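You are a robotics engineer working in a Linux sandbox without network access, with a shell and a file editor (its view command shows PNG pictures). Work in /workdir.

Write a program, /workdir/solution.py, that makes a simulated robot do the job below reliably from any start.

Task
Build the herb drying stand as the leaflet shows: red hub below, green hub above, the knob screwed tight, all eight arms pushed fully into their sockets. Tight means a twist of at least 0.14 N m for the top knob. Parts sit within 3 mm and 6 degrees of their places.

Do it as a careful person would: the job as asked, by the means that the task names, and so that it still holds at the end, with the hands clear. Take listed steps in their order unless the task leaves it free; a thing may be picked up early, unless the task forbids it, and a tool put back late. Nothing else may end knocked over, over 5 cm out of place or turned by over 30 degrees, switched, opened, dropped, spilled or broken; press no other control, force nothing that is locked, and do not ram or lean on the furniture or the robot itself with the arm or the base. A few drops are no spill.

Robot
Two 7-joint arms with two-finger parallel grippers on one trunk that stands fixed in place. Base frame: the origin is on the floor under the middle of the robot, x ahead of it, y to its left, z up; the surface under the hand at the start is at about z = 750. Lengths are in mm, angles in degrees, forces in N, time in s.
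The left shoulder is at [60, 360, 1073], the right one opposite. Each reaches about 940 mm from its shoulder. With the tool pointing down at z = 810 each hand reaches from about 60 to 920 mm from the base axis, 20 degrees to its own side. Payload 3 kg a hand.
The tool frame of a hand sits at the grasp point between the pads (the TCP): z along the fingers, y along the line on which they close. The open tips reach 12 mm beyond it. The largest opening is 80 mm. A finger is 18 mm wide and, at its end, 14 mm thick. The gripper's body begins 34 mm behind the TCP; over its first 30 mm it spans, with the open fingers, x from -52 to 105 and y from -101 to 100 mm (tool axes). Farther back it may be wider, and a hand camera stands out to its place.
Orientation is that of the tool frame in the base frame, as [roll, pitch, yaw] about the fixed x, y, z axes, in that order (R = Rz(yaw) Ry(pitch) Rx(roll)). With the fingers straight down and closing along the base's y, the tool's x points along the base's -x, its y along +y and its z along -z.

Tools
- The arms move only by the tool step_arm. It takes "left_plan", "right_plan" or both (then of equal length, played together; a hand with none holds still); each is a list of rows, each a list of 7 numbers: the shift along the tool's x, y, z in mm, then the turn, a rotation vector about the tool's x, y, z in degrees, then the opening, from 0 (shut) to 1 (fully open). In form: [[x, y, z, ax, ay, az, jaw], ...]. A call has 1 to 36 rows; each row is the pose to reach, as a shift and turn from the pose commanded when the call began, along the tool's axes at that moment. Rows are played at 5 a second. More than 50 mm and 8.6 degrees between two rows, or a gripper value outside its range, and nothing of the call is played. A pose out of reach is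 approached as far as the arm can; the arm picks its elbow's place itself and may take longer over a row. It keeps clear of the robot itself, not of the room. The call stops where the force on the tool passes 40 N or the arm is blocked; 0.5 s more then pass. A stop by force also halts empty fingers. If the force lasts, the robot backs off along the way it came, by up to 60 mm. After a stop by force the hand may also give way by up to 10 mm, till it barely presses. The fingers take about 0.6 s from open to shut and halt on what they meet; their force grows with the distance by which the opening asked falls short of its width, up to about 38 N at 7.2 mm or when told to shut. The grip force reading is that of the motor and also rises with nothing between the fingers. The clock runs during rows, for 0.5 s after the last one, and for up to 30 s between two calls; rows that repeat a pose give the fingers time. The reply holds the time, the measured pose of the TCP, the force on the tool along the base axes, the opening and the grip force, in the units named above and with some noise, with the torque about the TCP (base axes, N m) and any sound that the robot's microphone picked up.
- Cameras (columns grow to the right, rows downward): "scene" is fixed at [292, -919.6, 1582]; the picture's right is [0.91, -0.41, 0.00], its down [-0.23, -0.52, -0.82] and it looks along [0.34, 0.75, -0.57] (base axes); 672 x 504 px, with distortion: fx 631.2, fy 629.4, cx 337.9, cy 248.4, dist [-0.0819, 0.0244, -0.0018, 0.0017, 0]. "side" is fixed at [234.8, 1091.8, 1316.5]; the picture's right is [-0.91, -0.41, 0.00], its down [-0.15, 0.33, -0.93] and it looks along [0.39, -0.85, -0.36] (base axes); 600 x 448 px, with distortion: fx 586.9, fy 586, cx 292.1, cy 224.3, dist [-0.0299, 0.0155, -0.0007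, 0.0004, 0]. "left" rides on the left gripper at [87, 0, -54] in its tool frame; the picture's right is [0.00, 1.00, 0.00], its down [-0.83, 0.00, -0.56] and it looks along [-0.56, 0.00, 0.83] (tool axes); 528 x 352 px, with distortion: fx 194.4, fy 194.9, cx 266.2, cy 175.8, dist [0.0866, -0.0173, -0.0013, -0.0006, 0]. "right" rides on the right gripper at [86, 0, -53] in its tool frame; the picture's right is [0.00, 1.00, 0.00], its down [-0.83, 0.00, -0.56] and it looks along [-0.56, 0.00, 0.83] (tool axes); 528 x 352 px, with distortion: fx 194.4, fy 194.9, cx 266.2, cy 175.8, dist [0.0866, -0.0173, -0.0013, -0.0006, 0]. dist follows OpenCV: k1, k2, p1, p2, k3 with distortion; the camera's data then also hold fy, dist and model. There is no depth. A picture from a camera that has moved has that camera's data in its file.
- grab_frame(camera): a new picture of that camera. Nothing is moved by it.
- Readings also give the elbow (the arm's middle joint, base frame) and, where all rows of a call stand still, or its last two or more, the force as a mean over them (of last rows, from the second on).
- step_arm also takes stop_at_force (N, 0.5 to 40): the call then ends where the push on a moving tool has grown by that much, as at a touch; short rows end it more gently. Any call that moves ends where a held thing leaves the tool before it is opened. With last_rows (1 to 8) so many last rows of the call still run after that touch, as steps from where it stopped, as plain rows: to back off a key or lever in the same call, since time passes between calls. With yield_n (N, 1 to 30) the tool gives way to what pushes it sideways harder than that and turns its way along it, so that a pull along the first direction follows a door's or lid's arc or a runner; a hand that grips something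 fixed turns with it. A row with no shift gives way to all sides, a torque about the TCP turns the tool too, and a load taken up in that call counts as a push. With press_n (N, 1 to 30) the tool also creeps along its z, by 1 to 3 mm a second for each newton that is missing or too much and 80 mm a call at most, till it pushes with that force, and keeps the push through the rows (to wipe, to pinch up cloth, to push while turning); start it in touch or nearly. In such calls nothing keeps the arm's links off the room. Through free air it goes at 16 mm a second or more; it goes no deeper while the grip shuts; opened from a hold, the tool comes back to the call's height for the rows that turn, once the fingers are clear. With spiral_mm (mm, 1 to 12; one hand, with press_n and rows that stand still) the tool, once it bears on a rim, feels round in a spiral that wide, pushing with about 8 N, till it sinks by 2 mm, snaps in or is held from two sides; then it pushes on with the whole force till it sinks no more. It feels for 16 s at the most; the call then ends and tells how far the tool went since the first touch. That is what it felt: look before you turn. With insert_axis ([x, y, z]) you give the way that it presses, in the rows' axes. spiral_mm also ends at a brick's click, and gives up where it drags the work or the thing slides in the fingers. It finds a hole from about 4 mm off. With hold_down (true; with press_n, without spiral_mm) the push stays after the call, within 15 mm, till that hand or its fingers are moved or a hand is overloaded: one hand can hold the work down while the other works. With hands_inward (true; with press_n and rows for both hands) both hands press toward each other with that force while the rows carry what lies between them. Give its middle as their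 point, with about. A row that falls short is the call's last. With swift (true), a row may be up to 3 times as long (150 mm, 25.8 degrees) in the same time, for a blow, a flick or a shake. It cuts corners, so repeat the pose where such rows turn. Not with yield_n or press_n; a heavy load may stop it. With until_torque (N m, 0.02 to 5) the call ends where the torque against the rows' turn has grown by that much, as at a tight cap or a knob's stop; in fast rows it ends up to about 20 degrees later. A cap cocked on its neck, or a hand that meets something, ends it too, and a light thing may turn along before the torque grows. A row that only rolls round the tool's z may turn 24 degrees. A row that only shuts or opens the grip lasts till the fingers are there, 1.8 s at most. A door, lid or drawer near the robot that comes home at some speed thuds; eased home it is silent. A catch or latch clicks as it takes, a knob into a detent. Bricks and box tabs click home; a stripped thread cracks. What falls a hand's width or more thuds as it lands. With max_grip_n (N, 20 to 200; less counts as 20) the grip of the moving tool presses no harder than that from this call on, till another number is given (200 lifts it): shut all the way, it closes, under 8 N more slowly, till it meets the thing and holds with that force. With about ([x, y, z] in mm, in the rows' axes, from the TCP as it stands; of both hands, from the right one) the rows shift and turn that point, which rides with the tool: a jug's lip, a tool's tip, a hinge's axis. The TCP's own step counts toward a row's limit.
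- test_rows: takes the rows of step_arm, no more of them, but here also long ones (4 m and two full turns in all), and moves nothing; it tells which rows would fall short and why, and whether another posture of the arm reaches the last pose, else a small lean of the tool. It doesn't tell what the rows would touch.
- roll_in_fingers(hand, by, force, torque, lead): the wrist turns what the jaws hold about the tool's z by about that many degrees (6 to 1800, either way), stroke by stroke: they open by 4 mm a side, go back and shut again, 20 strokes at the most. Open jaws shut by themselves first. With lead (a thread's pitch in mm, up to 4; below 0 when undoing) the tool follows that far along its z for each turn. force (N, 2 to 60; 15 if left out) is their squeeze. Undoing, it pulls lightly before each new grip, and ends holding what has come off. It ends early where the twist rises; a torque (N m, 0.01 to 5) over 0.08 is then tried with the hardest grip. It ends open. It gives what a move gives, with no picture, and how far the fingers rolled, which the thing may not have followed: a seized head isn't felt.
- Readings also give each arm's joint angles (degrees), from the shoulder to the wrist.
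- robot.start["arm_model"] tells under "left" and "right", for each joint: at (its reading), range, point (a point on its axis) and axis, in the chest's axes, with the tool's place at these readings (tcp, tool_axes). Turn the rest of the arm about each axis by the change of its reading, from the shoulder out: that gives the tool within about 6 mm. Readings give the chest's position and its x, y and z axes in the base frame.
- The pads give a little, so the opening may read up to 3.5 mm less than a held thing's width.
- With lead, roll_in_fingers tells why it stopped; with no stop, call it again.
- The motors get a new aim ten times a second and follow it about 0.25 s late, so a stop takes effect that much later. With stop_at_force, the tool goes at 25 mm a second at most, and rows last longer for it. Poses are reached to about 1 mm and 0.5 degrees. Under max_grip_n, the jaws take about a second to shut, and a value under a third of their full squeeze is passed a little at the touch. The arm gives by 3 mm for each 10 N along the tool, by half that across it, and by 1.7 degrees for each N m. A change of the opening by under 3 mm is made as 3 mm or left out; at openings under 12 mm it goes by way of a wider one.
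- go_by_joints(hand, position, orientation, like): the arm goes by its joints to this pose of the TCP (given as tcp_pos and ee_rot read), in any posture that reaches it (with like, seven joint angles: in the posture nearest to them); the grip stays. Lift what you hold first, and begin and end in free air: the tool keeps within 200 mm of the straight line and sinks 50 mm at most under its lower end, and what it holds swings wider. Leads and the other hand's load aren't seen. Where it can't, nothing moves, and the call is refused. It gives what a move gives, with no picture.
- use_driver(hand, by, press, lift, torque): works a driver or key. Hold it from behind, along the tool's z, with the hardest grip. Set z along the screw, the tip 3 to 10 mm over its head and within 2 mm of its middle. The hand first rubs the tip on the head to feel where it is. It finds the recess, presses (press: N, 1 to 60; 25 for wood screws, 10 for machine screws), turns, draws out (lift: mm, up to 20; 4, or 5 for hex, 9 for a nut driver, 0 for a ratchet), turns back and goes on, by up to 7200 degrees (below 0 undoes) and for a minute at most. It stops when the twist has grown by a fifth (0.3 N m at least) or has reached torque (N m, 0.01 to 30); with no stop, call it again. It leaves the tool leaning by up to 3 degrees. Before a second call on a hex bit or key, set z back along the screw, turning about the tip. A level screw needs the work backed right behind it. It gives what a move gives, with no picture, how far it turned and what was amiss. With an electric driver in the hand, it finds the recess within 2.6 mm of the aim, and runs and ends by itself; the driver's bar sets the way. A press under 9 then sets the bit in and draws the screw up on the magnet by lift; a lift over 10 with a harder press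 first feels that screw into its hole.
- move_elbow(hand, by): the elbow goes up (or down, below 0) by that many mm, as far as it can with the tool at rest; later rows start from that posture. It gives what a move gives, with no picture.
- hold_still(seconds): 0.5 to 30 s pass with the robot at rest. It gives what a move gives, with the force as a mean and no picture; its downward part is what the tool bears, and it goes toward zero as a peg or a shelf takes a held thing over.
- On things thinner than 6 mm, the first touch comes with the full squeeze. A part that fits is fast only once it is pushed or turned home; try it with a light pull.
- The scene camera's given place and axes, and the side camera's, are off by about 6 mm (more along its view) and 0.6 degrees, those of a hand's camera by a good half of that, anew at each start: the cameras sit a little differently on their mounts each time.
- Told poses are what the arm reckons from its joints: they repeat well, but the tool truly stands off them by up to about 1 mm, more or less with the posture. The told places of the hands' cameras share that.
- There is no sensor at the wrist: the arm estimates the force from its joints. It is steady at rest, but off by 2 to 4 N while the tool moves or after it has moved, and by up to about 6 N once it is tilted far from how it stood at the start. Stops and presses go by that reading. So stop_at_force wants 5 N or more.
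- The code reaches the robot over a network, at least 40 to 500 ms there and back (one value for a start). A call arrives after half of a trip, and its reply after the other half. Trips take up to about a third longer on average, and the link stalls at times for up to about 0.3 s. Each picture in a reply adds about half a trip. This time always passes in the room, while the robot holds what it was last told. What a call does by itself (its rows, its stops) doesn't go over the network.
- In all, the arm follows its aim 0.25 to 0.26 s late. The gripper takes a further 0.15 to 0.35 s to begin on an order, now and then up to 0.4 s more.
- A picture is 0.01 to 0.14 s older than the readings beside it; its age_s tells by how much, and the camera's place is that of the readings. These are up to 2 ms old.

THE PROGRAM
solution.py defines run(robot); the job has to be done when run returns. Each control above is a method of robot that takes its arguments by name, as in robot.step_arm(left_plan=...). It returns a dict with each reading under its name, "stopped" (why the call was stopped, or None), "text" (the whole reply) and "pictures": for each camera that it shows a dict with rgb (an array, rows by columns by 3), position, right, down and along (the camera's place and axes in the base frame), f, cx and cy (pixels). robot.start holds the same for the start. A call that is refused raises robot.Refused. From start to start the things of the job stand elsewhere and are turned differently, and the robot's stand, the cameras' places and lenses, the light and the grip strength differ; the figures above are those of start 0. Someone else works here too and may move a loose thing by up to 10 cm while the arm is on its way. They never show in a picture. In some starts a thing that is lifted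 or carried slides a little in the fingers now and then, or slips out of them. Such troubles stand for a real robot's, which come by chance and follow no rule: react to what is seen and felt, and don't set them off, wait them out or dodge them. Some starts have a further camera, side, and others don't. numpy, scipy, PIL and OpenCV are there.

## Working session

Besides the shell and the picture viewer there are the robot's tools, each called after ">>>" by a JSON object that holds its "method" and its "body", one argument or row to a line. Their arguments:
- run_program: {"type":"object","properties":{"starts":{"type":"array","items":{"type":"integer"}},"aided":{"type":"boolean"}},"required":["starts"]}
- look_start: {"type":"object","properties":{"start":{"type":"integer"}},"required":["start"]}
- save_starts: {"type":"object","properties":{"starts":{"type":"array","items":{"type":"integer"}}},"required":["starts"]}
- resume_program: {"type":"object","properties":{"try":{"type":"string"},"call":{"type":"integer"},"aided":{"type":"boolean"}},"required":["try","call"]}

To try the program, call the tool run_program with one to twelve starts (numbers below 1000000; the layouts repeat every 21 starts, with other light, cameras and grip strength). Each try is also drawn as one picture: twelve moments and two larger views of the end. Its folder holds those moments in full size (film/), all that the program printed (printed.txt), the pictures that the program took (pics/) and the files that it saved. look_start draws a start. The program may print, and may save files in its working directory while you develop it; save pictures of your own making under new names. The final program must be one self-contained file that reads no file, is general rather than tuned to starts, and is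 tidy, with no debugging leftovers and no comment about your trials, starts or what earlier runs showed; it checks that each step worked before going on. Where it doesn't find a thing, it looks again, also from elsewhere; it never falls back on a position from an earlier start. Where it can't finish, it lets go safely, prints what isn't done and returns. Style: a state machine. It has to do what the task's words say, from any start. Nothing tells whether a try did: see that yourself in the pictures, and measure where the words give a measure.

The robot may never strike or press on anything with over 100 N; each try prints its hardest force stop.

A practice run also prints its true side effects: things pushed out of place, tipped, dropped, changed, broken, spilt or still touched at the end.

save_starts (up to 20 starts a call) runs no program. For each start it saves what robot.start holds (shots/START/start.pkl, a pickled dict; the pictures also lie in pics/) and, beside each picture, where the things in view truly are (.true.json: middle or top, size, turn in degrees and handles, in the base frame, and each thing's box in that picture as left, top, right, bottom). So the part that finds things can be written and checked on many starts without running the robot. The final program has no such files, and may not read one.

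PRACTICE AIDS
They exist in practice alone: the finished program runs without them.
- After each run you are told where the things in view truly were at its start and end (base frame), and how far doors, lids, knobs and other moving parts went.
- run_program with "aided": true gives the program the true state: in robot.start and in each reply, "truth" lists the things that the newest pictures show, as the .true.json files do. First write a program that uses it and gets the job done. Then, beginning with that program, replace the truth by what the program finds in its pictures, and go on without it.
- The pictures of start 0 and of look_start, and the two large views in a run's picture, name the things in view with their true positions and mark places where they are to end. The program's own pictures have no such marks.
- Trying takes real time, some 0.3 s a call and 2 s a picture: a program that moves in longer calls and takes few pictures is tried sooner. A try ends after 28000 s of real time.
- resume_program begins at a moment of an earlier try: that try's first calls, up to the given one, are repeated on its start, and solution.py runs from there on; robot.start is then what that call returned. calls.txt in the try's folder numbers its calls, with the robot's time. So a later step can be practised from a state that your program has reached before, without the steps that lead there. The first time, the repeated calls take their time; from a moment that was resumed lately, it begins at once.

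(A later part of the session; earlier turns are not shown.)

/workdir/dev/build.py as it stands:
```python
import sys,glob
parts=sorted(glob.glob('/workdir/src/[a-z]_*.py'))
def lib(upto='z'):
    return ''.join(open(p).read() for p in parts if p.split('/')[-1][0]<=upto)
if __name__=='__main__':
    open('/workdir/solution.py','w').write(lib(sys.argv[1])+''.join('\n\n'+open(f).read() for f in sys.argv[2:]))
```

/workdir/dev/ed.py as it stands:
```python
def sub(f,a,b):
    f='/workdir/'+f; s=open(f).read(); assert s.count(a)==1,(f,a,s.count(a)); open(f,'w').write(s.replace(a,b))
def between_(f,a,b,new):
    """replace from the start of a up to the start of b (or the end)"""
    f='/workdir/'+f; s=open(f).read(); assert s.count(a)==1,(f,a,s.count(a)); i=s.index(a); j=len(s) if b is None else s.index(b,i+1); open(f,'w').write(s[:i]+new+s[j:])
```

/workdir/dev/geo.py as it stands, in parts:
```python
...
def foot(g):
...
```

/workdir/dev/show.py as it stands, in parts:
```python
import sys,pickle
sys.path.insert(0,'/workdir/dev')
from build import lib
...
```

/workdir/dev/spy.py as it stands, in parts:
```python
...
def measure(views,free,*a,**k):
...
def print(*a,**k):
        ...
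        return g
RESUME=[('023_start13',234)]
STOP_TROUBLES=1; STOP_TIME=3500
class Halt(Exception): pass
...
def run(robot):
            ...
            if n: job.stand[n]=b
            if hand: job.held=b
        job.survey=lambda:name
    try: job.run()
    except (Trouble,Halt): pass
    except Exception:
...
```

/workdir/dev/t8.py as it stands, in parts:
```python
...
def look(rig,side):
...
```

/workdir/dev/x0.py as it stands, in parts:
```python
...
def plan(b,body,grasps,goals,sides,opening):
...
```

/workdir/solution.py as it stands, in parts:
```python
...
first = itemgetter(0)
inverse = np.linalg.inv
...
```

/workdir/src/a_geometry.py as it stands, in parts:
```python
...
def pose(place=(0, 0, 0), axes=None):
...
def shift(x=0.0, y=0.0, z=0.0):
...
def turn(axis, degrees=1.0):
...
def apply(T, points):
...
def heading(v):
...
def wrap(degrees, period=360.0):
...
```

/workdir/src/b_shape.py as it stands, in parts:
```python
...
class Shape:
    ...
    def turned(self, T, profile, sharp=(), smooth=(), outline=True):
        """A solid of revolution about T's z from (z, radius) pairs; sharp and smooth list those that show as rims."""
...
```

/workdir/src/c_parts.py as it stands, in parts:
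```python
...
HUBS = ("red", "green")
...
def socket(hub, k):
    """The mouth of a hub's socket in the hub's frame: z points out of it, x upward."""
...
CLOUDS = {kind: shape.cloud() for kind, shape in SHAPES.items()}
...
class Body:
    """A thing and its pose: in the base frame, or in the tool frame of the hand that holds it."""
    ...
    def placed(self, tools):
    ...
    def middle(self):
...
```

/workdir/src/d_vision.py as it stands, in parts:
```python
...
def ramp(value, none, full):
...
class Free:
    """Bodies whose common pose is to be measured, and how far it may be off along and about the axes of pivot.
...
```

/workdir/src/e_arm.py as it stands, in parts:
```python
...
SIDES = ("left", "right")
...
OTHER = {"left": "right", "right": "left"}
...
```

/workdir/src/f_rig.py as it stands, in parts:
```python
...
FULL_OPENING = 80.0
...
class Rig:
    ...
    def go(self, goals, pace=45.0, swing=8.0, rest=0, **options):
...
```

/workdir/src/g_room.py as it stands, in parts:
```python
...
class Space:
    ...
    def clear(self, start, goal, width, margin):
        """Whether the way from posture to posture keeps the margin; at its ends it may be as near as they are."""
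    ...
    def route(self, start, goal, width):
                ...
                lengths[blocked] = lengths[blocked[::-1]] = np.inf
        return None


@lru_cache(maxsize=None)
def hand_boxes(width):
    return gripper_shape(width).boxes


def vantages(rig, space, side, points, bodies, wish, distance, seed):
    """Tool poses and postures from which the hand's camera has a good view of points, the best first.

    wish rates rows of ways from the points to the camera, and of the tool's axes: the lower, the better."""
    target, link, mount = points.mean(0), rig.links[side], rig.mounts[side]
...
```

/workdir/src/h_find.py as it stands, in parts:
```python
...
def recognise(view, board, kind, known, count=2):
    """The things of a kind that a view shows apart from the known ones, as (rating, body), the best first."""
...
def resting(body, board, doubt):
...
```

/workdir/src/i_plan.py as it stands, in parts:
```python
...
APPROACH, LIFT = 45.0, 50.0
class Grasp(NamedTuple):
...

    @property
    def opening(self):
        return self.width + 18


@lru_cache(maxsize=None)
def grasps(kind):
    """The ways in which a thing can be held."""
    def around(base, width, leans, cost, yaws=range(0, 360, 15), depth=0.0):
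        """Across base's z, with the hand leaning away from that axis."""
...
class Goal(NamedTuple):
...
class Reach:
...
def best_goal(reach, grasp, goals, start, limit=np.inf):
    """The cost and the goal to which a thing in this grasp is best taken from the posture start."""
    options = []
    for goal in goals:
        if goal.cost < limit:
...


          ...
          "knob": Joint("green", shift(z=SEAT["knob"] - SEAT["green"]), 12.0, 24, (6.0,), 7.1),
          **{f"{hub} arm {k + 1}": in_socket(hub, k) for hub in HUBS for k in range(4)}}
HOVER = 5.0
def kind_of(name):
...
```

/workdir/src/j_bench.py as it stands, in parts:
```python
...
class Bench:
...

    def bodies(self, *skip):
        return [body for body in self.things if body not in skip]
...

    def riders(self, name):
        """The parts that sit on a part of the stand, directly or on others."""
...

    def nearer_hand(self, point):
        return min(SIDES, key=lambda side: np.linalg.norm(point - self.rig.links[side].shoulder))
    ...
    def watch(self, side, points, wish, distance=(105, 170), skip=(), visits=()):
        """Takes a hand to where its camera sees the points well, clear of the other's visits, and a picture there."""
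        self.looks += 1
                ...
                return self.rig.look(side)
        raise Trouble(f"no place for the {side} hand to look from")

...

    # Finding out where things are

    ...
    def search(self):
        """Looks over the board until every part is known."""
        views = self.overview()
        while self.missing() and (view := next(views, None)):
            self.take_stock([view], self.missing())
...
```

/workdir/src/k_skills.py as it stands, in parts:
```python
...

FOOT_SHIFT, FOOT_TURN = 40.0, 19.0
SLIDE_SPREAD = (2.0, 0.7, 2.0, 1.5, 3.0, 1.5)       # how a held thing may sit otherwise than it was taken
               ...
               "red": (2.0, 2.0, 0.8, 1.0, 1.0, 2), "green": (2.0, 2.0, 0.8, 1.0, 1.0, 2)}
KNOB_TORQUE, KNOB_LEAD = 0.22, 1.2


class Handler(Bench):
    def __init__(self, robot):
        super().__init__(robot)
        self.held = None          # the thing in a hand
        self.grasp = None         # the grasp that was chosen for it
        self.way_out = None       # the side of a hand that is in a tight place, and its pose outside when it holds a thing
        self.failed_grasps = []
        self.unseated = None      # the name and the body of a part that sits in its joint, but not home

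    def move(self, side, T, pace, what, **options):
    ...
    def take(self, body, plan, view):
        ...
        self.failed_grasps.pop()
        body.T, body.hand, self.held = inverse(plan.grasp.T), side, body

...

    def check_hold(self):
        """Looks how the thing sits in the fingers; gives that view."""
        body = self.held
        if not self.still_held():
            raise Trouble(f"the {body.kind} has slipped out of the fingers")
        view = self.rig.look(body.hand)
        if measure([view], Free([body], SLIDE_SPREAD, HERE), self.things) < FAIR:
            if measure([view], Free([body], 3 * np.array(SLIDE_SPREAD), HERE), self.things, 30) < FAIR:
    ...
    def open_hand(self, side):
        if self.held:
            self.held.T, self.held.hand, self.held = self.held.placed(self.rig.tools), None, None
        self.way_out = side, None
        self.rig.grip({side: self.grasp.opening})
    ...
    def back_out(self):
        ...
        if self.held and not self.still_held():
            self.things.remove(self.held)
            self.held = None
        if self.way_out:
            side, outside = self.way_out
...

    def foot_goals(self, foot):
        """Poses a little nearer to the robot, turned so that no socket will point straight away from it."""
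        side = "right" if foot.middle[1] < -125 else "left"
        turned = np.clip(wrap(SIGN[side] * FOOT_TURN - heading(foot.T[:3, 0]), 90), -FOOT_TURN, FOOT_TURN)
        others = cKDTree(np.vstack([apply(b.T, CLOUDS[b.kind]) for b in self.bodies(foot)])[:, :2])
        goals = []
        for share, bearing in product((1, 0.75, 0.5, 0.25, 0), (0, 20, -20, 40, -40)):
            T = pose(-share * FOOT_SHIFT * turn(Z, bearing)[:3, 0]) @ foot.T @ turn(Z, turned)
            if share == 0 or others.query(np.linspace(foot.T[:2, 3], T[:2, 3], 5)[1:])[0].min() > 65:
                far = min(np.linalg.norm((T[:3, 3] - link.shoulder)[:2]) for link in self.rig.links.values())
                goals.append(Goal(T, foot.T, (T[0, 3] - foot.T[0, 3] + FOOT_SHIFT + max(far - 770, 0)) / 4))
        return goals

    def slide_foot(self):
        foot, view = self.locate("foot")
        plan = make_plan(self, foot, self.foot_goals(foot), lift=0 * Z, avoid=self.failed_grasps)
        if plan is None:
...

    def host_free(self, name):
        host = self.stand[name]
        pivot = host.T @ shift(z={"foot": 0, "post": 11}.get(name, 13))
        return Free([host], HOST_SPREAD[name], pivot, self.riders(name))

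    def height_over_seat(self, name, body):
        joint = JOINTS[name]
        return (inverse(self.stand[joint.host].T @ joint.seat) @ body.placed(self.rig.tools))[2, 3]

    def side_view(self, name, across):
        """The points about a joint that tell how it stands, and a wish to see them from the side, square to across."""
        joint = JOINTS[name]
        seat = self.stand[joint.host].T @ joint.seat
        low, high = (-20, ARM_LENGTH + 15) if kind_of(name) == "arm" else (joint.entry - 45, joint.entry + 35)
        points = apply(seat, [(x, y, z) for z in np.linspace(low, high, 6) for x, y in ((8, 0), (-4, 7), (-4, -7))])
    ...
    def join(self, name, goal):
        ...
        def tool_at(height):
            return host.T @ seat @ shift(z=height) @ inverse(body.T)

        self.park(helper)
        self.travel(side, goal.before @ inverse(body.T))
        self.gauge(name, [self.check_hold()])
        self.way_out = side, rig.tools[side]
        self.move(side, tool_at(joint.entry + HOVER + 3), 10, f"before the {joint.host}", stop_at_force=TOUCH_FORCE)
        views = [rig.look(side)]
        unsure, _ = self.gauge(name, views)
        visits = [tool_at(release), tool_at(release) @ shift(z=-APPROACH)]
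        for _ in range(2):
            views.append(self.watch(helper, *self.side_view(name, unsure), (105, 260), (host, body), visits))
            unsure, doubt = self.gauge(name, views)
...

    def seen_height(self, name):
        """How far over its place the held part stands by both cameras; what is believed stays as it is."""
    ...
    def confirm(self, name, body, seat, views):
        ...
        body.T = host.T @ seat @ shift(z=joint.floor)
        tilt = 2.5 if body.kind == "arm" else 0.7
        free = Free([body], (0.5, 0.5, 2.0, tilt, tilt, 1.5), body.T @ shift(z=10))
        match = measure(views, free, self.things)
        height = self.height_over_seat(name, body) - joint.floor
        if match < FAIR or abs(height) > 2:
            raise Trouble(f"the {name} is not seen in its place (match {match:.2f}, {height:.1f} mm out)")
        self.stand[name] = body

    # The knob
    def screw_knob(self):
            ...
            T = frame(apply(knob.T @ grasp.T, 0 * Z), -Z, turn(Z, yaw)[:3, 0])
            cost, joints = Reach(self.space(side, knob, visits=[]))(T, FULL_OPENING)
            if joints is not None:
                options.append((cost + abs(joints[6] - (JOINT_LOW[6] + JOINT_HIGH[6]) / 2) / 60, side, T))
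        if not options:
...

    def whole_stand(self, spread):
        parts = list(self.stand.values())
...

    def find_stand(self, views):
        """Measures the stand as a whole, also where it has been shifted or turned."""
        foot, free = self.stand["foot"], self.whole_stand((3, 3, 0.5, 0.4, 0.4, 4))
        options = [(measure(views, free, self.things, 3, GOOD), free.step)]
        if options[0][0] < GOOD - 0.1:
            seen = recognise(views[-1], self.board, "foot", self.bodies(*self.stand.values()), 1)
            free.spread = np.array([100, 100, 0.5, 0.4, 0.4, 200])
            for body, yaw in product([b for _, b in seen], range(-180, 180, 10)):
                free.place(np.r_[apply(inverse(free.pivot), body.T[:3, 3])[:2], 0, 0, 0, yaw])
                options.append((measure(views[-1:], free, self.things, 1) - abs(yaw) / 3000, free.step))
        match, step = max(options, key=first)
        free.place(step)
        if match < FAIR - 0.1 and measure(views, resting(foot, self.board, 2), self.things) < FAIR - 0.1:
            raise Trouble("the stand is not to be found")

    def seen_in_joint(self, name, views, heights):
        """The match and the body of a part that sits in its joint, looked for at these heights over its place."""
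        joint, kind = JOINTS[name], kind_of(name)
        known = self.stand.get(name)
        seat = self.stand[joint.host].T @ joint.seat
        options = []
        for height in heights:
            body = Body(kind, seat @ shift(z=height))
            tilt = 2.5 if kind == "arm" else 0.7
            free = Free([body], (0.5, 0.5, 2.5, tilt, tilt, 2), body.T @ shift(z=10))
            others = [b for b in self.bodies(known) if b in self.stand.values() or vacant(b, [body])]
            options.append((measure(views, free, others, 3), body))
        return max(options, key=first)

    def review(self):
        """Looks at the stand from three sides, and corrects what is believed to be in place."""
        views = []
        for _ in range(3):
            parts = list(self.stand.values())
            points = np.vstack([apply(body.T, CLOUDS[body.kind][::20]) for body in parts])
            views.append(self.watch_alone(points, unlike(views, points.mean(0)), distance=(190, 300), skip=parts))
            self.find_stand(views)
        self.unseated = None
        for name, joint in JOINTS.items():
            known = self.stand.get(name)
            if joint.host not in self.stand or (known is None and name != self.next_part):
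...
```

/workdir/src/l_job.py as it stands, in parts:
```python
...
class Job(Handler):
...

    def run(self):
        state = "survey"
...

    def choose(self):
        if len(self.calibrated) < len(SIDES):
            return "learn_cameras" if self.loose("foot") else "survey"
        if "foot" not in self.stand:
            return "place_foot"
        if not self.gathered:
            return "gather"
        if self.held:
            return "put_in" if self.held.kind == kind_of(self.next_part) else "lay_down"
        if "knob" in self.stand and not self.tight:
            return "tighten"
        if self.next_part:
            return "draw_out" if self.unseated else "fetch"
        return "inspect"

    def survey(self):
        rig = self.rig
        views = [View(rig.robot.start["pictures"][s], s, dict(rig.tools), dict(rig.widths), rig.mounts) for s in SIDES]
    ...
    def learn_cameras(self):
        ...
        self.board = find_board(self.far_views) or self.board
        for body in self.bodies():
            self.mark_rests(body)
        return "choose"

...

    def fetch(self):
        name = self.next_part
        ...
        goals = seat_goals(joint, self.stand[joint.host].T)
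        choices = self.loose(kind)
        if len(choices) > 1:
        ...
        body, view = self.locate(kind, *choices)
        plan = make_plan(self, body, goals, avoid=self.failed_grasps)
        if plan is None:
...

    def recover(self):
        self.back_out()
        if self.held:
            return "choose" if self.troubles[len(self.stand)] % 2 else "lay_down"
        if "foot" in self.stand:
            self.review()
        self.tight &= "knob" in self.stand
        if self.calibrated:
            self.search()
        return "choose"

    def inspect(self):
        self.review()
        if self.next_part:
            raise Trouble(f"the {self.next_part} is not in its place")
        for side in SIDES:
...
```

```bash
cd /workdir && cat > /tmp/e.py <<'EOF'
import sys; sys.path.insert(0,'/workdir/dev')
from ed import *
sub('src/i_plan.py','''**{f"{hub} arm {k + 1}": in_socket(hub, k) for hub in HUBS for k in range(4)}}''','''**{f"{hub} arm {n + 1}": in_socket(hub, k) for hub in HUBS for n, k in enumerate((0, 1, 3, 2))}}''')
# bench
sub('src/j_bench.py','''    def bodies(self, *skip):''','''    @property
    def held(self):
        return next((body for body in self.things if body.hand), None)

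    @property
    def next_part(self):
        return next((name for name in JOINTS if name not in self.stand), None)

    def bodies(self, *skip):''')
between_('src/j_bench.py','    def riders(self, name):','    def nearer_hand','')
sub('src/j_bench.py','''        """Takes a hand to where its camera sees the points well, clear of the other's visits, and a picture there."""''','''        """A view from where a hand's camera sees the points well, clear of the other hand's visits, or None."""''')
between_('src/j_bench.py','''        raise Trouble(f"no place for the {side} hand to look from")''','    # Finding out where things are','''        return None

    def watch_alone(self, points, wish, side=None, **options):
        """A view of the points by the nearer empty hand, with the other one out of the way."""
        nearer = self.nearer_hand(points.mean(0))
        for side in [side] if side else [OTHER[self.held.hand]] if self.held else [nearer, OTHER[nearer]]:
            self.park(OTHER[side])
            if view := self.watch(side, points, wish, **options):
                return view
        raise Trouble("no place to look from")

''')
sub('src/j_bench.py','''        views = self.overview()
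        while''','''        views = self.overview()
        while''')
# skills
f='src/k_skills.py'
between_(f,'FOOT_SHIFT, FOOT_TURN','KNOB_TORQUE','''FOOT_SHIFT, FOOT_TURN = 40.0, 23.0
SLIDE_SPREAD = (2.0, 0.7, 2.0, 1.5, 3.0, 1.5)   # how a held thing may sit otherwise than it was taken
FOOT_SPREAD = (1.5, 1.5, 0.5, 0.3, 0.3, 2.0)
LEAN_SPREAD = (1.0, 1.0, 0.6, 0.8, 0.8, 2.0)    # the post has play in the foot
''')
sub(f,'''        self.held = None          # the thing in a hand
        self.grasp = None         # the grasp that was chosen for it
''','''        self.grasp = None         # the grasp that was last chosen
''')
sub(f,'''        self.failed_grasps = []
''','''        self.failed_grasps = []
        self.foot_home = None     # where the foot was first seen
''')
sub(f,"body.T, body.hand, self.held = inverse(plan.grasp.T), side, body","body.T, body.hand = inverse(plan.grasp.T), side")
sub(f,'''        if self.held:
            self.held.T, self.held.hand, self.held = self.held.placed(self.rig.tools), None, None
''','''        if body := self.held:
            body.T, body.hand = body.placed(self.rig.tools), None
''')
sub(f,'''            self.things.remove(self.held)
            self.held = None
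''','''            self.things.remove(self.held)
''')
between_(f,'    def foot_goals(self, foot):','    def slide_foot','''    def foot_goals(self, foot):
        """Poses a little nearer to the robot, turned so that one hand or the other can serve the far sockets."""
        home, here = self.foot_home, foot.T[:3, 3]
        wanted = -10 if home[1] < -125 else np.interp(home[1], (-100, 0), (FOOT_TURN, 19))
        axes = (turn(Z, np.clip(wrap(wanted - heading(foot.T[:3, 0]), 90), -FOOT_TURN, FOOT_TURN)) @ foot.T)[:3, :3]
        others = cKDTree(np.vstack([apply(b.T, CLOUDS[b.kind]) for b in self.bodies(foot)])[:, :2])
        places = [home - share * FOOT_SHIFT * turn(Z, bearing)[:3, 0]
                  for share, bearing in product((1, 0.75, 0.5, 0.25), (0, 20, -20, 40, -40))]
        goals = []
        for place in [here] + [p for p in places if others.query(np.linspace(here, p, 8)[1:, :2])[0].min() > 65]:
            far = min(np.linalg.norm((place - link.shoulder)[:2]) for link in self.rig.links.values())
            cost = (place[0] - home[0] + FOOT_SHIFT + max(far - 770, 0)) / 4
            goals.append(Goal(pose((*place[:2], here[2]), axes), foot.T, max(cost, 0)))
        return goals

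''')
between_(f,'    def host_free(self, name):','    def height_over_seat','''    def host_free(self, name):
        """A part of the stand, free to be measured; the post and all that is on it lean together."""
        host, upper = self.stand[name], list(self.stand.values())[1:]
        if name == "foot":
            return Free([host], FOOT_SPREAD, host.T, upper)
        return Free([host], LEAN_SPREAD, self.stand["post"].T @ shift(z=11), [b for b in upper if b is not host])

    def admit(self, name, body):
        """Counts a part to the stand. A hub's first socket is the one farthest from the robot."""
        if name in HUBS:
            body.T = max((body.T @ turn(Z, 90 * k) for k in range(4)), key=lambda T: (T @ socket(name, 0))[0, 3])
        self.stand[name] = body

''')
between_(f,'''        for _ in range(2):
            views.append(self.watch(helper''','    def seen_height','''        while len(views) < 3 and doubt > 0.22:
            view = self.watch(helper, *self.side_view(name, unsure), (105, 260), (host, body), visits)
            if view is None:
                break
            views.append(view)
            unsure, doubt = self.gauge(name, views)
        self.move(side, tool_at(joint.entry + HOVER - 3), 3, f"before the {joint.host}")
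        self.gauge(name, views[1:-1] + [rig.look(helper), rig.look(side)])

        begun = joint.entry - (20 if joint.host == "post" else 7)
        if begun > release and push_to(begun) > 4.5:
            raise Trouble(f"the {name} does not enter")
        short = push_to(release)
        for _ in range(2):
            if body.kind == "arm" and 0.8 < short < 6:   # the post has leaned away before the push
                release -= min(short + 1, 3.5)
                short = push_to(release)
        if short > (1.8 if release <= joint.floor else 3):
            raise Trouble(f"the {name} stays {short:.1f} mm short")
        self.let_go()
        self.confirm(name, body, seat, [rig.look(s) for s in SIDES])

''')
sub(f,'''        unsure, _ = self.gauge(name, views)
''','''        unsure, doubt = self.gauge(name, views)[0], np.inf
''')
sub(f,'''            return host.T @ seat @ shift(z=height) @ inverse(body.T)
''','''            return host.T @ seat @ shift(z=height) @ inverse(body.T)

        def push_to(height):
            """Gives how far the part is seen to stay short of that height, or of its place."""
            rig.go({side: tool_at(height)}, 3, rest=1, stop_at_force=TOUCH_FORCE)
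            self.expect_held()
            return self.seen_height(name) - max(height, joint.floor)
''')
sub(f,'''    def check_hold(self):
        """Looks how the thing sits in the fingers; gives that view."""
        body = self.held
        if not self.still_held():
            raise Trouble(f"the {body.kind} has slipped out of the fingers")
''','''    def expect_held(self):
        if not self.still_held():
            raise Trouble(f"the {self.held.kind} has slipped out of the fingers")

    def check_hold(self):
        """Looks how the thing sits in the fingers; gives that view."""
        self.expect_held()
        body = self.held
''')
sub(f,'''        if not self.still_held():
            raise Trouble(f"the {body.kind} has slipped out of the fingers")
        self.way_out = side, self.rig.tools[side]
''','''        self.expect_held()
        self.way_out = side, self.rig.tools[side]
''')
sub(f,'''mm out)")
        self.stand[name] = body
''','''mm out)")
        self.admit(name, body)
''')
sub(f,'''            cost, joints = Reach(self.space(side, knob, visits=[]))(T, FULL_OPENING)
            if joints is not None:
''','''            cost, joints = reaches[side](T, FULL_OPENING)
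            if joints is not None and reaches[side](T @ shift(z=-APPROACH), FULL_OPENING)[1] is not None:
''')
sub(f,'''        options = []
        for side, yaw in product(SIDES, range(0, 360, 20)):''','''        options, reaches = [], {side: Reach(self.space(side, knob, visits=[])) for side in SIDES}
        for side, yaw in product(SIDES, range(0, 360, 20)):''')
between_(f,'    def whole_stand(self, spread):',None,'''    def find_stand(self, views):
        """Measures the stand as a whole, also where it has been shifted or turned."""
        parts = list(self.stand.values())
        free = Free(parts, (3, 3, 0.5, 0.4, 0.4, 4), parts[0].T)
        options = [(measure(views, free, self.things, 3, GOOD), free.step)]
        if options[0][0] < GOOD - 0.1:
            seen = recognise(views[-1], self.board, "foot", self.bodies(*parts), 1)
            free.spread = np.array([100, 100, 0.5, 0.4, 0.4, 200])
            for body, yaw in product([b for _, b in seen], range(-180, 180, 10)):
                free.place(np.r_[apply(inverse(free.pivot), body.T[:3, 3])[:2], 0, 0, 0, yaw])
                options.append((measure(views[-1:], free, self.things, 1) - abs(yaw) / 3000, free.step))
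        match, step = max(options, key=first)
        free.place(step)
        if len(parts) > 1:
            measure(views, Free(parts[1:], LEAN_SPREAD, parts[1].T @ shift(z=11)), self.things, 1)
        return max(match, measure(views, resting(parts[0], self.board, 1), self.things, 1)) > FAIR - 0.1

    def seen_in_joint(self, name, views):
        """The match and the body of a part that sits in its joint, at the height at which it fits the views best."""
        joint, kind, known = JOINTS[name], kind_of(name), self.stand.get(name)
        seat = known.T @ shift(z=-self.height_over_seat(name, known)) if known else self.stand[joint.host].T @ joint.seat
        options = []
        for height in np.arange(0, joint.entry, 5):
            body = Body(kind, seat @ shift(z=height))
            others = [b for b in self.bodies(known) if b in self.stand.values() or b.hand or vacant(b, [body])]
            options.append((measure(views, in_joint(body), others, 3) - 0.04 * (height > joint.floor), body))
            if options[0][0] > GOOD and kind != "arm":
                break
        return max(options, key=first)

    def review(self):
        """Looks at the stand from three sides, and corrects what is believed of the parts that can come off it."""
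        views, parts = [], list(self.stand.values())
        for _ in range(3):
            points = np.vstack([apply(body.T, CLOUDS[body.kind][::20]) for body in parts])
            views.append(self.watch_alone(points, unlike(views, points.mean(0)), distance=(190, 300), skip=parts))
            found = self.find_stand(views)
        if not found:
            raise Trouble("the stand is not to be found")
        self.unseated = None
        for name, known in reversed(list(self.stand.items())[1:]):
            if known.kind == "arm" or name == list(self.stand)[-1]:
                match, body = self.seen_in_joint(name, views)
                if match < 0.25 or (match > GOOD - 0.1 and not self.is_home(name, body)):
                    self.things.remove(self.stand.pop(name))
        name = self.next_part
        if name and not self.held:
            match, body = self.seen_in_joint(name, views)
            aloft = [b for b in self.loose(body.kind) if b.middle[2] > self.board.top + 45]
            self.things = self.bodies(*aloft)
            if match > GOOD - 0.15:
                self.things = self.bodies(*self.loose(body.kind)[KIT[body.kind] - 1:]) + [body]
                if self.is_home(name, body):
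                    self.admit(name, body)
                else:
                    self.unseated = name, body
''')
sub(f,'''        tilt = 2.5 if body.kind == "arm" else 0.7
        free = Free([body], (0.5, 0.5, 2.0, tilt, tilt, 1.5), body.T @ shift(z=10))
        match = measure(views, free, self.things)
        height = self.height_over_seat(name, body) - joint.floor
        if match < FAIR or abs(height) > 2:
            raise Trouble(f"the {name} is not seen in its place (match {match:.2f}, {height:.1f} mm out)")
''','''        if measure(views, in_joint(body), self.things) < FAIR or not self.is_home(name, body):
            raise Trouble(f"the {name} is not seen in its place")
''')
sub(f,'''    def side_view(self''','''    def is_home(self, name, body):
        return self.height_over_seat(name, body) < JOINTS[name].floor + 2.2

    def side_view(self''')
sub(f,'''class Handler(Bench):''','''def in_joint(body):
    """A part that sits in its joint, free to be measured; an arm droops a little."""
    tilt = 2.5 if body.kind == "arm" else 0.7
    return Free([body], (0.5, 0.5, 2.0, tilt, tilt, 2.0), body.T @ shift(z=10))


class Handler(Bench):''')
# job
f='src/l_job.py'
between_(f,'''    @property
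    def next_part''','    def run(self):','')
between_(f,'    def choose(self):','    def survey(self):','''    def choose(self):
        if len(self.calibrated) < len(SIDES):
            return "learn_cameras" if self.loose("foot") else "survey"
        if self.held:
            wanted = "foot" in self.stand and self.gathered and self.held.kind == kind_of(self.next_part)
            return "put_in" if wanted else "lay_down"
        if "foot" not in self.stand:
            return "place_foot"
        if not self.gathered:
            return "gather"
        if "knob" in self.stand and not self.tight:
            return "tighten"
        if self.next_part:
            return "draw_out" if self.unseated else "fetch"
        return "inspect"

''')
sub(f,'''        for body in self.bodies():
            self.mark_rests(body)
''','''        self.foot_home = self.loose("foot")[0].T[:3, 3]
        for body in self.bodies():
            self.mark_rests(body)
''')
between_(f,'        choices = self.loose(kind)','        plan = make_plan(self, body, goals, avoid','''        body, view = self.locate(kind, self.choose_arm(goals) if kind == "arm" else None)
''')
sub(f,'''    def fetch(self):''','''    def choose_arm(self, goals):
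        """The loose arm that is easy to put in; far ones, and those on the side to which the socket points, go first."""
        def handicap(body):
            x, y, _ = body.middle - self.stand["foot"].middle
            return 2 * ramp(np.sign(y) * goals[0].T[1, 2], 0.3, -0.3) - x / 300

        best = np.inf, None
        for body in sorted(self.loose("arm"), key=handicap):
            if best[0] > handicap(body) + 2.5 and (plan := make_plan(self, body, goals)):
                best = min(best, (plan.cost + handicap(body), body), key=first)
        return best[1]

    def fetch(self):''')
between_(f,'    def recover(self):','    def inspect(self):','''    def recover(self):
        self.back_out()
        if self.held and self.troubles[len(self.stand)] % 3 == 0:
            return "lay_down"
        if "foot" in self.stand:
            left_at = self.stand["foot"].middle
            self.review()
            if len(self.stand) == 1 and np.linalg.norm(self.stand["foot"].middle - left_at) > 12:
                self.stand.clear()
        self.tight &= "knob" in self.stand
        if self.calibrated:
            self.search()
        return "choose"

''')
sub('dev/spy.py','''            if hand: job.held=b
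''','')
sub('dev/off.py','''        if hand: job.held=b
''','')
sub('dev/spy.py','''        job.survey=lambda:name''','''        job.survey=lambda:name
        for h in HUBS:
            if h in job.stand and not any('arm' in n for n in job.stand): job.admit(h,job.stand[h])''')
sub('dev/spy.py',"RESUME=[('023_start13',234)]","RESUME=[('025_start13',257)]")
sub('dev/spy.py',"STOP_TROUBLES=1","STOP_TROUBLES=3")
EOF
python3 /tmp/e.py && python3 dev/build.py z dev/spy.py && python3 -c "import solution" && sed -n 254,259p runs/025_start13/calls.txt; head -3 runs/025_start13/calls.txt; rm -f log.txt
```

```text
254 680.3 s roll_in_fingers
255 680.5 s grab_frame
256 682.2 s step_arm
257 687.8 s go_by_joints
258 690.3 s go_by_joints
259 695.7 s go_by_joints
1 5.0 s go_by_joints
2 8.1 s go_by_joints
3 8.2 s grab_frame
```

```bash
cd /workdir && cat > /tmp/e.py <<'EOF'
import sys; sys.path.insert(0,'/workdir/dev')
from ed import *
sub('src/k_skills.py','''                self.things = self.bodies(*self.loose(body.kind)[KIT[body.kind] - 1:]) + [body]
''','''                self.things = self.bodies(*self.loose(name)) + [body]
''')
EOF
python3 /tmp/e.py; cat > dev/names.py <<'EOF'
"""Undefined / unused names and attributes, long lines."""
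import ast,sys,builtins,symtable,re
sys.path.insert(0,'/workdir/dev')
from build import lib
src=lib('z'); tree=ast.parse(src); top=symtable.symtable(src,'s','exec')
defined={s.get_name() for s in top.get_symbols() if s.is_assigned() or s.is_imported() or s.is_namespace()}
used=set()
def walk(t):
    for s in t.get_symbols():
        if s.is_referenced() and (s.is_global() or t is top):
            used.add(s.get_name())
            if s.get_name() not in defined and not hasattr(builtins,s.get_name()): print('undefined',s.get_name(),t.get_name())
        if t is not top and t.get_type()=='function' and s.is_local() and not s.is_referenced() and not s.get_name().startswith(('_','.')) and s.get_name()!='self' and not any(s.get_name() in [x.get_name() for x in c.get_symbols()] for c in t.get_children()): print('unused local',s.get_name(),t.get_name())
    for c in t.get_children(): walk(c)
walk(top); print('unused',defined-used-{'run'})
meths={n.name for c in ast.walk(tree) if isinstance(c,ast.ClassDef) for n in c.body if isinstance(n,ast.FunctionDef)}
stored={n.attr for n in ast.walk(tree) if isinstance(n,ast.Attribute) and isinstance(n.ctx,ast.Store)}
loaded={n.attr for n in ast.walk(tree) if isinstance(n,ast.Attribute) and isinstance(n.ctx,ast.Load)}
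selfs={n.attr for n in ast.walk(tree) if isinstance(n,ast.Attribute) and isinstance(n.value,ast.Name) and n.value.id in('self','rig','bench')}
print('unknown self attrs',selfs-meths-stored)
print('unused methods',{m for m in (meths|stored)-loaded if not m.startswith('__') and f'"{m}"' not in src})
print('long',[(i+1,len(l)) for i,l in enumerate(src.split('\n')) if len(l)>120]); print(src.count('\n'),'lines')
EOF
python3 dev/names.py; python3 dev/build.py z dev/spy.py
```

```text
unused local c hit
unused local q1 postures
unused local q2 postures
unused local q3 postures
unused local start play
unused local jaw play
unused local pace go
unused local swing go
unused local rest go
unused local rows still
unused local carried __init__
unused local balls __init__
unused local aside detours
unused local points find_board
unused local T lying
unused local under spot
unused local tilt spot
unused local rolls recognise
unused local view best_of
unused local board best_of
unused local kind best_of
unused local known best_of
unused local board look_alikes
unused local eye look_alikes
unused local middle look_alikes
unused local base around
unused local width around
unused local cost around
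unused local depth around
unused local lean lambda
unused local host seat_goals
unused local axes lambda
unused local skip bodies
unused local kind loose
unused local middle overview
unused local y free_places
unused local rank board_goals
unused local others foot_goals
unused local axes wish
unused local green screw_knob
unused local rig survey
unused {'in_socket'}
unknown self attrs {'THICKNESS'}
unused methods {'reply'}
long [(451, 121), (536, 122), (632, 127), (633, 126), (711, 122), (735, 122), (747, 123), (790, 122), (819, 121), (957, 134), (1039, 121), (1102, 137), (1114, 130), (1402, 131), (1412, 123), (1499, 123), (1553, 131), (1695, 124), (1843, 121), (1970, 121)]
2067 lines
```

>>> {"method": "run_program", "body": {
  "starts": [0,2,3,5,7,13]
}}

```text
start 0: the program ran to its end; ended at 991 s after 403 calls; force stops 0; side effects: none; picture: runs/026_start0/film.png
truly, at the start (base frame, mm): herb stand post middle [850.0, 291.0, 782.0], turned 158.0 degrees; hub spacer middle [606.0, 18.0, 774.0], turned -37.0 degrees; drying arm middle [770.0, 295.0, 773.0], turned 0.0 degrees; drying arm middle [724.0, 295.0, 773.0], turned 0.0 degrees; drying arm middle [678.0, 295.0, 773.0], turned 0.0 degrees; drying arm middle [632.0, 295.0, 773.0], turned 0.0 degrees; red hub middle [878.0, -111.0, 772.0], turned 135.0 degrees; drying arm middle [770.0, -195.0, 773.0], turned 0.0 degrees; drying arm middle [724.0, -195.0, 773.0], turned 0.0 degrees; drying arm middle [678.0, -195.0, 773.0], turned 0.0 degrees; drying arm middle [632.0, -195.0, 773.0], turned 0.0 degrees; green hub middle [874.0, -289.0, 772.0], turned -46.0 degrees; top knob middle [660.0, -70.0, 775.0], turned -78.0 degrees; herb stand work board middle [740.0, 50.0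, 765.0], turned -90.0 degrees; herb stand foot middle [790.0, 50.0, 773.0], turned -90.0 degrees
truly, at the end (base frame, mm): herb stand post middle [749.0, 51.0, 876.0], turned -65.0 degrees; hub spacer middle [749.0, 51.0, 933.0], turned -27.0 degrees; drying arm middle [825.0, 86.0, 917.0], turned -61.0 degrees; drying arm middle [609.0, 183.0, 765.0], turned -35.0 degrees; drying arm middle [678.0, 295.0, 773.0], turned 0.0 degrees; drying arm middle [632.0, 295.0, 773.0], turned 0.0 degrees; red hub middle [749.0, 51.0, 905.0], turned 115.0 degrees; drying arm middle [770.0, -195.0, 773.0], turned 0.0 degrees; drying arm middle [724.0, -195.0, 773.0], turned 0.0 degrees; drying arm middle [678.0, -195.0, 773.0], turned 0.0 degrees; drying arm middle [632.0, -195.0, 773.0], turned 0.0 degrees; green hub middle [749.0, 51.0, 961.0], turned -65.0 degrees; top knob middle [749.0, 51.0, 990.0], turned -75.0 degrees; herb stand foot middle [749.0, 50.0, 773.0], turned -66.0 degrees; herb stand work board middle [740.0, 50.0, 765.0], turned -90.0 degrees; herb stand leaflet middle [1082.0, 70.0, 883.0], turned -85.0 degrees
truly, parts that move: kitchen scale tare button slides from 0 (shut) to 2 (open) mm: -0 at the start, -0 to -0 on the way, -0 at the end
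post: in place
red: in place
spacer: in place
green: in place
put_in: the knob stays 5.1 mm short
knob: in place
knob: tight
red arm 1: in place
put_in: the red arm 2 does not enter
put_in: the left hand was held up leaving the arm: out of reach

start 2: the program ran to its end; ended at 1533 s after 582 calls; force stops 0; side effects: ht arm4 is still touched; picture: runs/026_start2/film.png
truly, at the start (base frame, mm): herb stand post middle [850.0, 191.0, 782.0], turned 160.0 degrees; hub spacer middle [624.0, 5.0, 774.0], turned -104.0 degrees; drying arm middle [770.0, 195.0, 773.0], turned 0.0 degrees; drying arm middle [724.0, 195.0, 773.0], turned 0.0 degrees; drying arm middle [678.0, 195.0, 773.0], turned 0.0 degrees; drying arm middle [632.0, 195.0, 773.0], turned 0.0 degrees; red hub middle [860.0, -181.0, 772.0], turned 141.0 degrees; drying arm middle [770.0, -295.0, 773.0], turned 0.0 degrees; drying arm middle [724.0, -295.0, 773.0], turned 0.0 degrees; drying arm middle [678.0, -295.0, 773.0], turned 0.0 degrees; drying arm middle [632.0, -295.0, 773.0], turned 0.0 degrees; green hub middle [870.0, -326.0, 772.0], turned 2.0 degrees; top knob middle [678.0, -87.0, 775.0], turned 136.0 degrees; herb stand work board middle [740.0, -50.0, 765.0], turned -90.0 degrees; herb stand foot middle [790.0, -50.0, 773.0], turned -90.0 degrees
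truly, at the end (base frame, mm): herb stand post middle [750.0, -52.0, 876.0], turned -73.0 degrees; hub spacer middle [749.0, -53.0, 933.0], turned -120.0 degrees; drying arm middle [829.0, -28.0, 920.0], turned -69.0 degrees; drying arm middle [725.0, 27.0, 919.0], turned 22.0 degrees; drying arm middle [950.0, 67.0, 756.0], turned -150.0 degrees; drying arm middle [797.0, 35.0, 980.0], turned -6.0 degrees; red hub middle [749.0, -52.0, 905.0], turned -163.0 degrees; drying arm middle [774.0, -132.0, 916.0], turned 7.0 degrees; drying arm middle [670.0, -77.0, 915.0], turned -69.0 degrees; drying arm middle [822.0, -94.0, 974.0], turned 40.0 degrees; drying arm middle [632.0, -295.0, 773.0], turned 0.0 degrees; green hub middle [748.0, -54.0, 961.0], turned 17.0 degrees; top knob middle [747.0, -55.0, 991.0], turned -74.0 degrees; herb stand foot middle [752.0, -49.0, 773.0], turned -73.0 degrees; herb stand work board middle [740.0, -50.0, 765.0], turned -90.0 degrees; herb stand leaflet middle [1085.0, -10.0, 883.0], turned -89.0 degrees
truly, parts that move: kitchen scale tare button slides from 0 (shut) to 2 (open) mm: -0 at the start, -0 to -0 on the way, -0 at the end
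post: in place
red: in place
spacer: in place
green: in place
knob: in place
knob: tight
red arm 1: in place
red arm 2: in place
put_in: the red arm 3 does not enter
red arm 3: in place
red arm 4: in place
green arm 1: in place
put_in: the green arm 2 is not seen in its place
put_in: the green arm 2 does not enter

start 3: the program ran to its end; ended at 955 s after 403 calls; force stops 0; side effects: ht arm2 is still touched; picture: runs/026_start3/film.png
truly, at the start (base frame, mm): herb stand post middle [850.0, 141.0, 782.0], turned 158.0 degrees; hub spacer middle [612.0, -74.0, 774.0], turned 168.0 degrees; drying arm middle [770.0, 145.0, 773.0], turned 0.0 degrees; drying arm middle [724.0, 145.0, 773.0], turned 0.0 degrees; drying arm middle [678.0, 145.0, 773.0], turned 0.0 degrees; drying arm middle [632.0, 145.0, 773.0], turned 0.0 degrees; red hub middle [838.0, -250.0, 772.0], turned -45.0 degrees; drying arm middle [770.0, -345.0, 773.0], turned 0.0 degrees; drying arm middle [724.0, -345.0, 773.0], turned 0.0 degrees; drying arm middle [678.0, -345.0, 773.0], turned 0.0 degrees; drying arm middle [632.0, -345.0, 773.0], turned 0.0 degrees; green hub middle [884.0, -424.0, 772.0], turned -106.0 degrees; top knob middle [667.0, -154.0, 775.0], turned -166.0 degrees; herb stand work board middle [740.0, -100.0, 765.0], turned -90.0 degrees; herb stand foot middle [790.0, -100.0, 773.0], turned -90.0 degrees
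truly, at the end (base frame, mm): herb stand post middle [753.0, -103.0, 876.0], turned -71.0 degrees; hub spacer middle [755.0, -106.0, 933.0], turned 158.0 degrees; drying arm middle [833.0, -79.0, 917.0], turned -67.0 degrees; drying arm middle [723.0, -8.0, 925.0], turned 35.0 degrees; drying arm middle [678.0, 145.0, 773.0], turned 0.0 degrees; drying arm middle [632.0, 145.0, 773.0], turned 0.0 degrees; red hub middle [754.0, -105.0, 905.0], turned -71.0 degrees; drying arm middle [770.0, -345.0, 773.0], turned 0.0 degrees; drying arm middle [724.0, -345.0, 773.0], turned 0.0 degrees; drying arm middle [678.0, -345.0, 773.0], turned 0.0 degrees; drying arm middle [632.0, -345.0, 773.0], turned 0.0 degrees; green hub middle [755.0, -107.0, 961.0], turned -71.0 degrees; top knob middle [756.0, -109.0, 991.0], turned -27.0 degrees; herb stand foot middle [751.0, -98.0, 773.0], turned -71.0 degrees; herb stand work board middle [740.0, -100.0, 765.0], turned -90.0 degrees; herb stand leaflet middle [1096.0, -115.0, 883.0], turned -92.0 degrees
truly, parts that move: kitchen scale tare button slides from 0 (shut) to 2 (open) mm: -0 at the start, -0 to -0 on the way, -0 at the end
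post: in place
red: in place
spacer: in place
green: in place
knob: in place
knob: tight
red arm 1: in place
fetch: the left hand was held up lifting the arm: stopped in row 4 (left hand): the held thing left the tool; the commanded pose is now the measured one
put_in: the red arm 2 does not enter
put_in: the red arm 2 does not enter

start 5: the program ran to its end; ended at 448 s after 240 calls; force stops 0; side effects: ht hub green is still touched; picture: runs/026_start5/film.png
truly, at the start (base frame, mm): herb stand post middle [850.0, 91.0, 782.0], turned 157.0 degrees; hub spacer middle [616.0, -152.0, 774.0], turned 54.0 degrees; drying arm middle [770.0, 95.0, 773.0], turned 0.0 degrees; drying arm middle [724.0, 95.0, 773.0], turned 0.0 degrees; drying arm middle [678.0, 95.0, 773.0], turned 0.0 degrees; drying arm middle [632.0, 95.0, 773.0], turned 0.0 degrees; red hub middle [838.0, -300.0, 772.0], turned -45.0 degrees; drying arm middle [770.0, -395.0, 773.0], turned 0.0 degrees; drying arm middle [724.0, -395.0, 773.0], turned 0.0 degrees; drying arm middle [678.0, -395.0, 773.0], turned 0.0 degrees; drying arm middle [632.0, -395.0, 773.0], turned 0.0 degrees; green hub middle [908.0, -440.0, 767.0], turned 16.0 degrees; top knob middle [679.0, -287.0, 775.0], turned 159.0 degrees; herb stand work board middle [740.0, -150.0, 765.0], turned -90.0 degrees
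truly, at the end (base frame, mm): herb stand post middle [749.0, -152.0, 876.0], turned -99.0 degrees; hub spacer middle [748.0, -151.0, 933.0], turned 42.0 degrees; drying arm middle [770.0, 95.0, 773.0], turned 0.0 degrees; drying arm middle [724.0, 95.0, 773.0], turned 0.0 degrees; drying arm middle [678.0, 95.0, 773.0], turned 0.0 degrees; drying arm middle [632.0, 95.0, 773.0], turned 0.0 degrees; red hub middle [749.0, -152.0, 905.0], turned -8.0 degrees; drying arm middle [770.0, -395.0, 773.0], turned 0.0 degrees; drying arm middle [724.0, -395.0, 773.0], turned 0.0 degrees; drying arm middle [678.0, -395.0, 773.0], turned 0.0 degrees; drying arm middle [632.0, -395.0, 773.0], turned 0.0 degrees; green hub middle [750.0, -150.0, 1008.0], turned 77.0 degrees; top knob middle [679.0, -287.0, 775.0], turned 159.0 degrees; herb stand foot middle [749.0, -152.0, 773.0], turned -98.0 degrees; herb stand work board middle [740.0, -150.0, 765.0], turned -90.0 degrees; herb stand leaflet middle [1038.0, -69.0, 883.0], turned -97.0 degrees
post: in place
red: in place
spacer: in place
put_in: the green stays 15.6 mm short
put_in: the green is not clearly seen in the fingers
put_in: the post and the green are not clearly seen together

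start 7: the program ran to its end; ended at 1682 s after 660 calls; force stops 0; side effects: ht arm4 is still touched; picture: runs/026_start7/film.png
truly, at the start (base frame, mm): herb stand post middle [850.0, 291.0, 782.0], turned 155.0 degrees; hub spacer middle [638.0, 70.0, 774.0], turned -172.0 degrees; drying arm middle [770.0, 295.0, 773.0], turned 0.0 degrees; drying arm middle [724.0, 295.0, 773.0], turned 0.0 degrees; drying arm middle [678.0, 295.0, 773.0], turned 0.0 degrees; drying arm middle [632.0, 295.0, 773.0], turned 0.0 degrees; red hub middle [658.0, -23.0, 772.0], turned 117.0 degrees; drying arm middle [770.0, -195.0, 773.0], turned 0.0 degrees; drying arm middle [724.0, -195.0, 773.0], turned 0.0 degrees; drying arm middle [678.0, -195.0, 773.0], turned 0.0 degrees; drying arm middle [632.0, -195.0, 773.0], turned 0.0 degrees; green hub middle [837.0, -295.0, 772.0], turned 29.0 degrees; top knob middle [908.0, 85.0, 766.0], turned 142.0 degrees; herb stand work board middle [740.0, 50.0, 765.0], turned -90.0 degrees; herb stand foot middle [790.0, 50.0, 773.0], turned -90.0 degrees
truly, at the end (base frame, mm): herb stand post middle [754.0, 49.0, 876.0], turned 21.0 degrees; hub spacer middle [756.0, 48.0, 933.0], turned -165.0 degrees; drying arm middle [834.0, 78.0, 916.0], turned -63.0 degrees; drying arm middle [727.0, 127.0, 920.0], turned 26.0 degrees; drying arm middle [792.0, 123.0, 974.0], turned -8.0 degrees; drying arm middle [664.0, 89.0, 981.0], turned 86.0 degrees; red hub middle [756.0, 49.0, 905.0], turned 111.0 degrees; drying arm middle [785.0, -29.0, 916.0], turned 14.0 degrees; drying arm middle [678.0, 19.0, 920.0], turned -64.0 degrees; drying arm middle [833.0, 13.0, 970.0], turned 56.0 degrees; drying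 arm middle [723.0, -28.0, 974.0], turned -43.0 degrees; green hub middle [757.0, 48.0, 961.0], turned 21.0 degrees; top knob middle [758.0, 47.0, 991.0], turned -14.0 degrees; herb stand foot middle [751.0, 51.0, 773.0], turned -70.0 degrees; herb stand work board middle [740.0, 50.0, 765.0], turned -90.0 degrees; herb stand leaflet middle [1078.0, 160.0, 883.0], turned -81.0 degrees
truly, parts that move: kitchen scale tare button slides from 0 (shut) to 2 (open) mm: -0 at the start, -0 to -0 on the way, -0 at the end
post: in place
red: in place
spacer: in place
green: in place
knob: in place
knob: tight
red arm 1: in place
red arm 2: in place
put_in: the red arm 3 does not enter
red arm 3: in place
put_in: the red arm 4 does not enter
red arm 4: in place
green arm 1: in place
green arm 2: in place
green arm 3: in place
put_in: the green arm 4 does not enter

start 13: the program ran to its end; ended at 797 s after 295 calls; force stops 0; side effects: ht arm1 is still touched; picture: runs/026_start13/film.png
truly, at the start (base frame, mm): herb stand post middle [850.0, 241.0, 782.0], turned 147.0 degrees; hub spacer middle [655.0, 40.0, 774.0], turned -90.0 degrees; drying arm middle [770.0, 245.0, 773.0], turned 0.0 degrees; drying arm middle [724.0, 245.0, 773.0], turned 0.0 degrees; drying arm middle [678.0, 245.0, 773.0], turned 0.0 degrees; drying arm middle [632.0, 245.0, 773.0], turned 0.0 degrees; red hub middle [635.0, -114.0, 772.0], turned 85.0 degrees; drying arm middle [770.0, -245.0, 773.0], turned 0.0 degrees; drying arm middle [724.0, -245.0, 773.0], turned 0.0 degrees; drying arm middle [678.0, -245.0, 773.0], turned 0.0 degrees; drying arm middle [632.0, -245.0, 773.0], turned 0.0 degrees; green hub middle [752.0, -367.0, 772.0], turned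 161.0 degrees; top knob middle [719.0, -149.0, 775.0], turned 85.0 degrees; herb stand work board middle [740.0, 0.0, 765.0], turned -90.0 degrees; herb stand foot middle [790.0, 0.0, 773.0], turned -90.0 degrees
truly, at the end (base frame, mm): herb stand post middle [754.0, -12.0, 876.0], turned -76.0 degrees; hub spacer middle [754.0, -13.0, 933.0], turned -92.0 degrees; drying arm middle [484.0, 413.0, 1022.0], turned -152.0 degrees; drying arm middle [724.0, 245.0, 773.0], turned 0.0 degrees; drying arm middle [678.0, 245.0, 773.0], turned 0.0 degrees; drying arm middle [632.0, 245.0, 773.0], turned 0.0 degrees; red hub middle [754.0, -12.0, 905.0], turned 104.0 degrees; drying arm middle [770.0, -245.0, 773.0], turned 0.0 degrees; drying arm middle [724.0, -245.0, 773.0], turned 0.0 degrees; drying arm middle [678.0, -245.0, 773.0], turned 0.0 degrees; drying arm middle [632.0, -245.0, 773.0], turned 0.0 degrees; green hub middle [754.0, -12.0, 961.0], turned -166.0 degrees; top knob middle [754.0, -12.0, 990.0], turned -133.0 degrees; herb stand foot middle [754.0, -12.0, 773.0], turned -75.0 degrees; herb stand work board middle [740.0, 0.0, 765.0], turned -90.0 degrees; herb stand leaflet middle [1092.0, 49.0, 883.0], turned -101.0 degrees
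truly, parts that move: kitchen scale tare button slides from 0 (shut) to 2 (open) mm: -0 at the start, -0 to -0 on the way, -0 at the end
post: in place
red: in place
spacer: in place
green: in place
knob: in place
knob: tight
put_in: the red arm 1 cannot be put in as it is held
put_in: the red arm 1 cannot be put in as it is held
put_in: the red arm 1 cannot be put in as it is held
```

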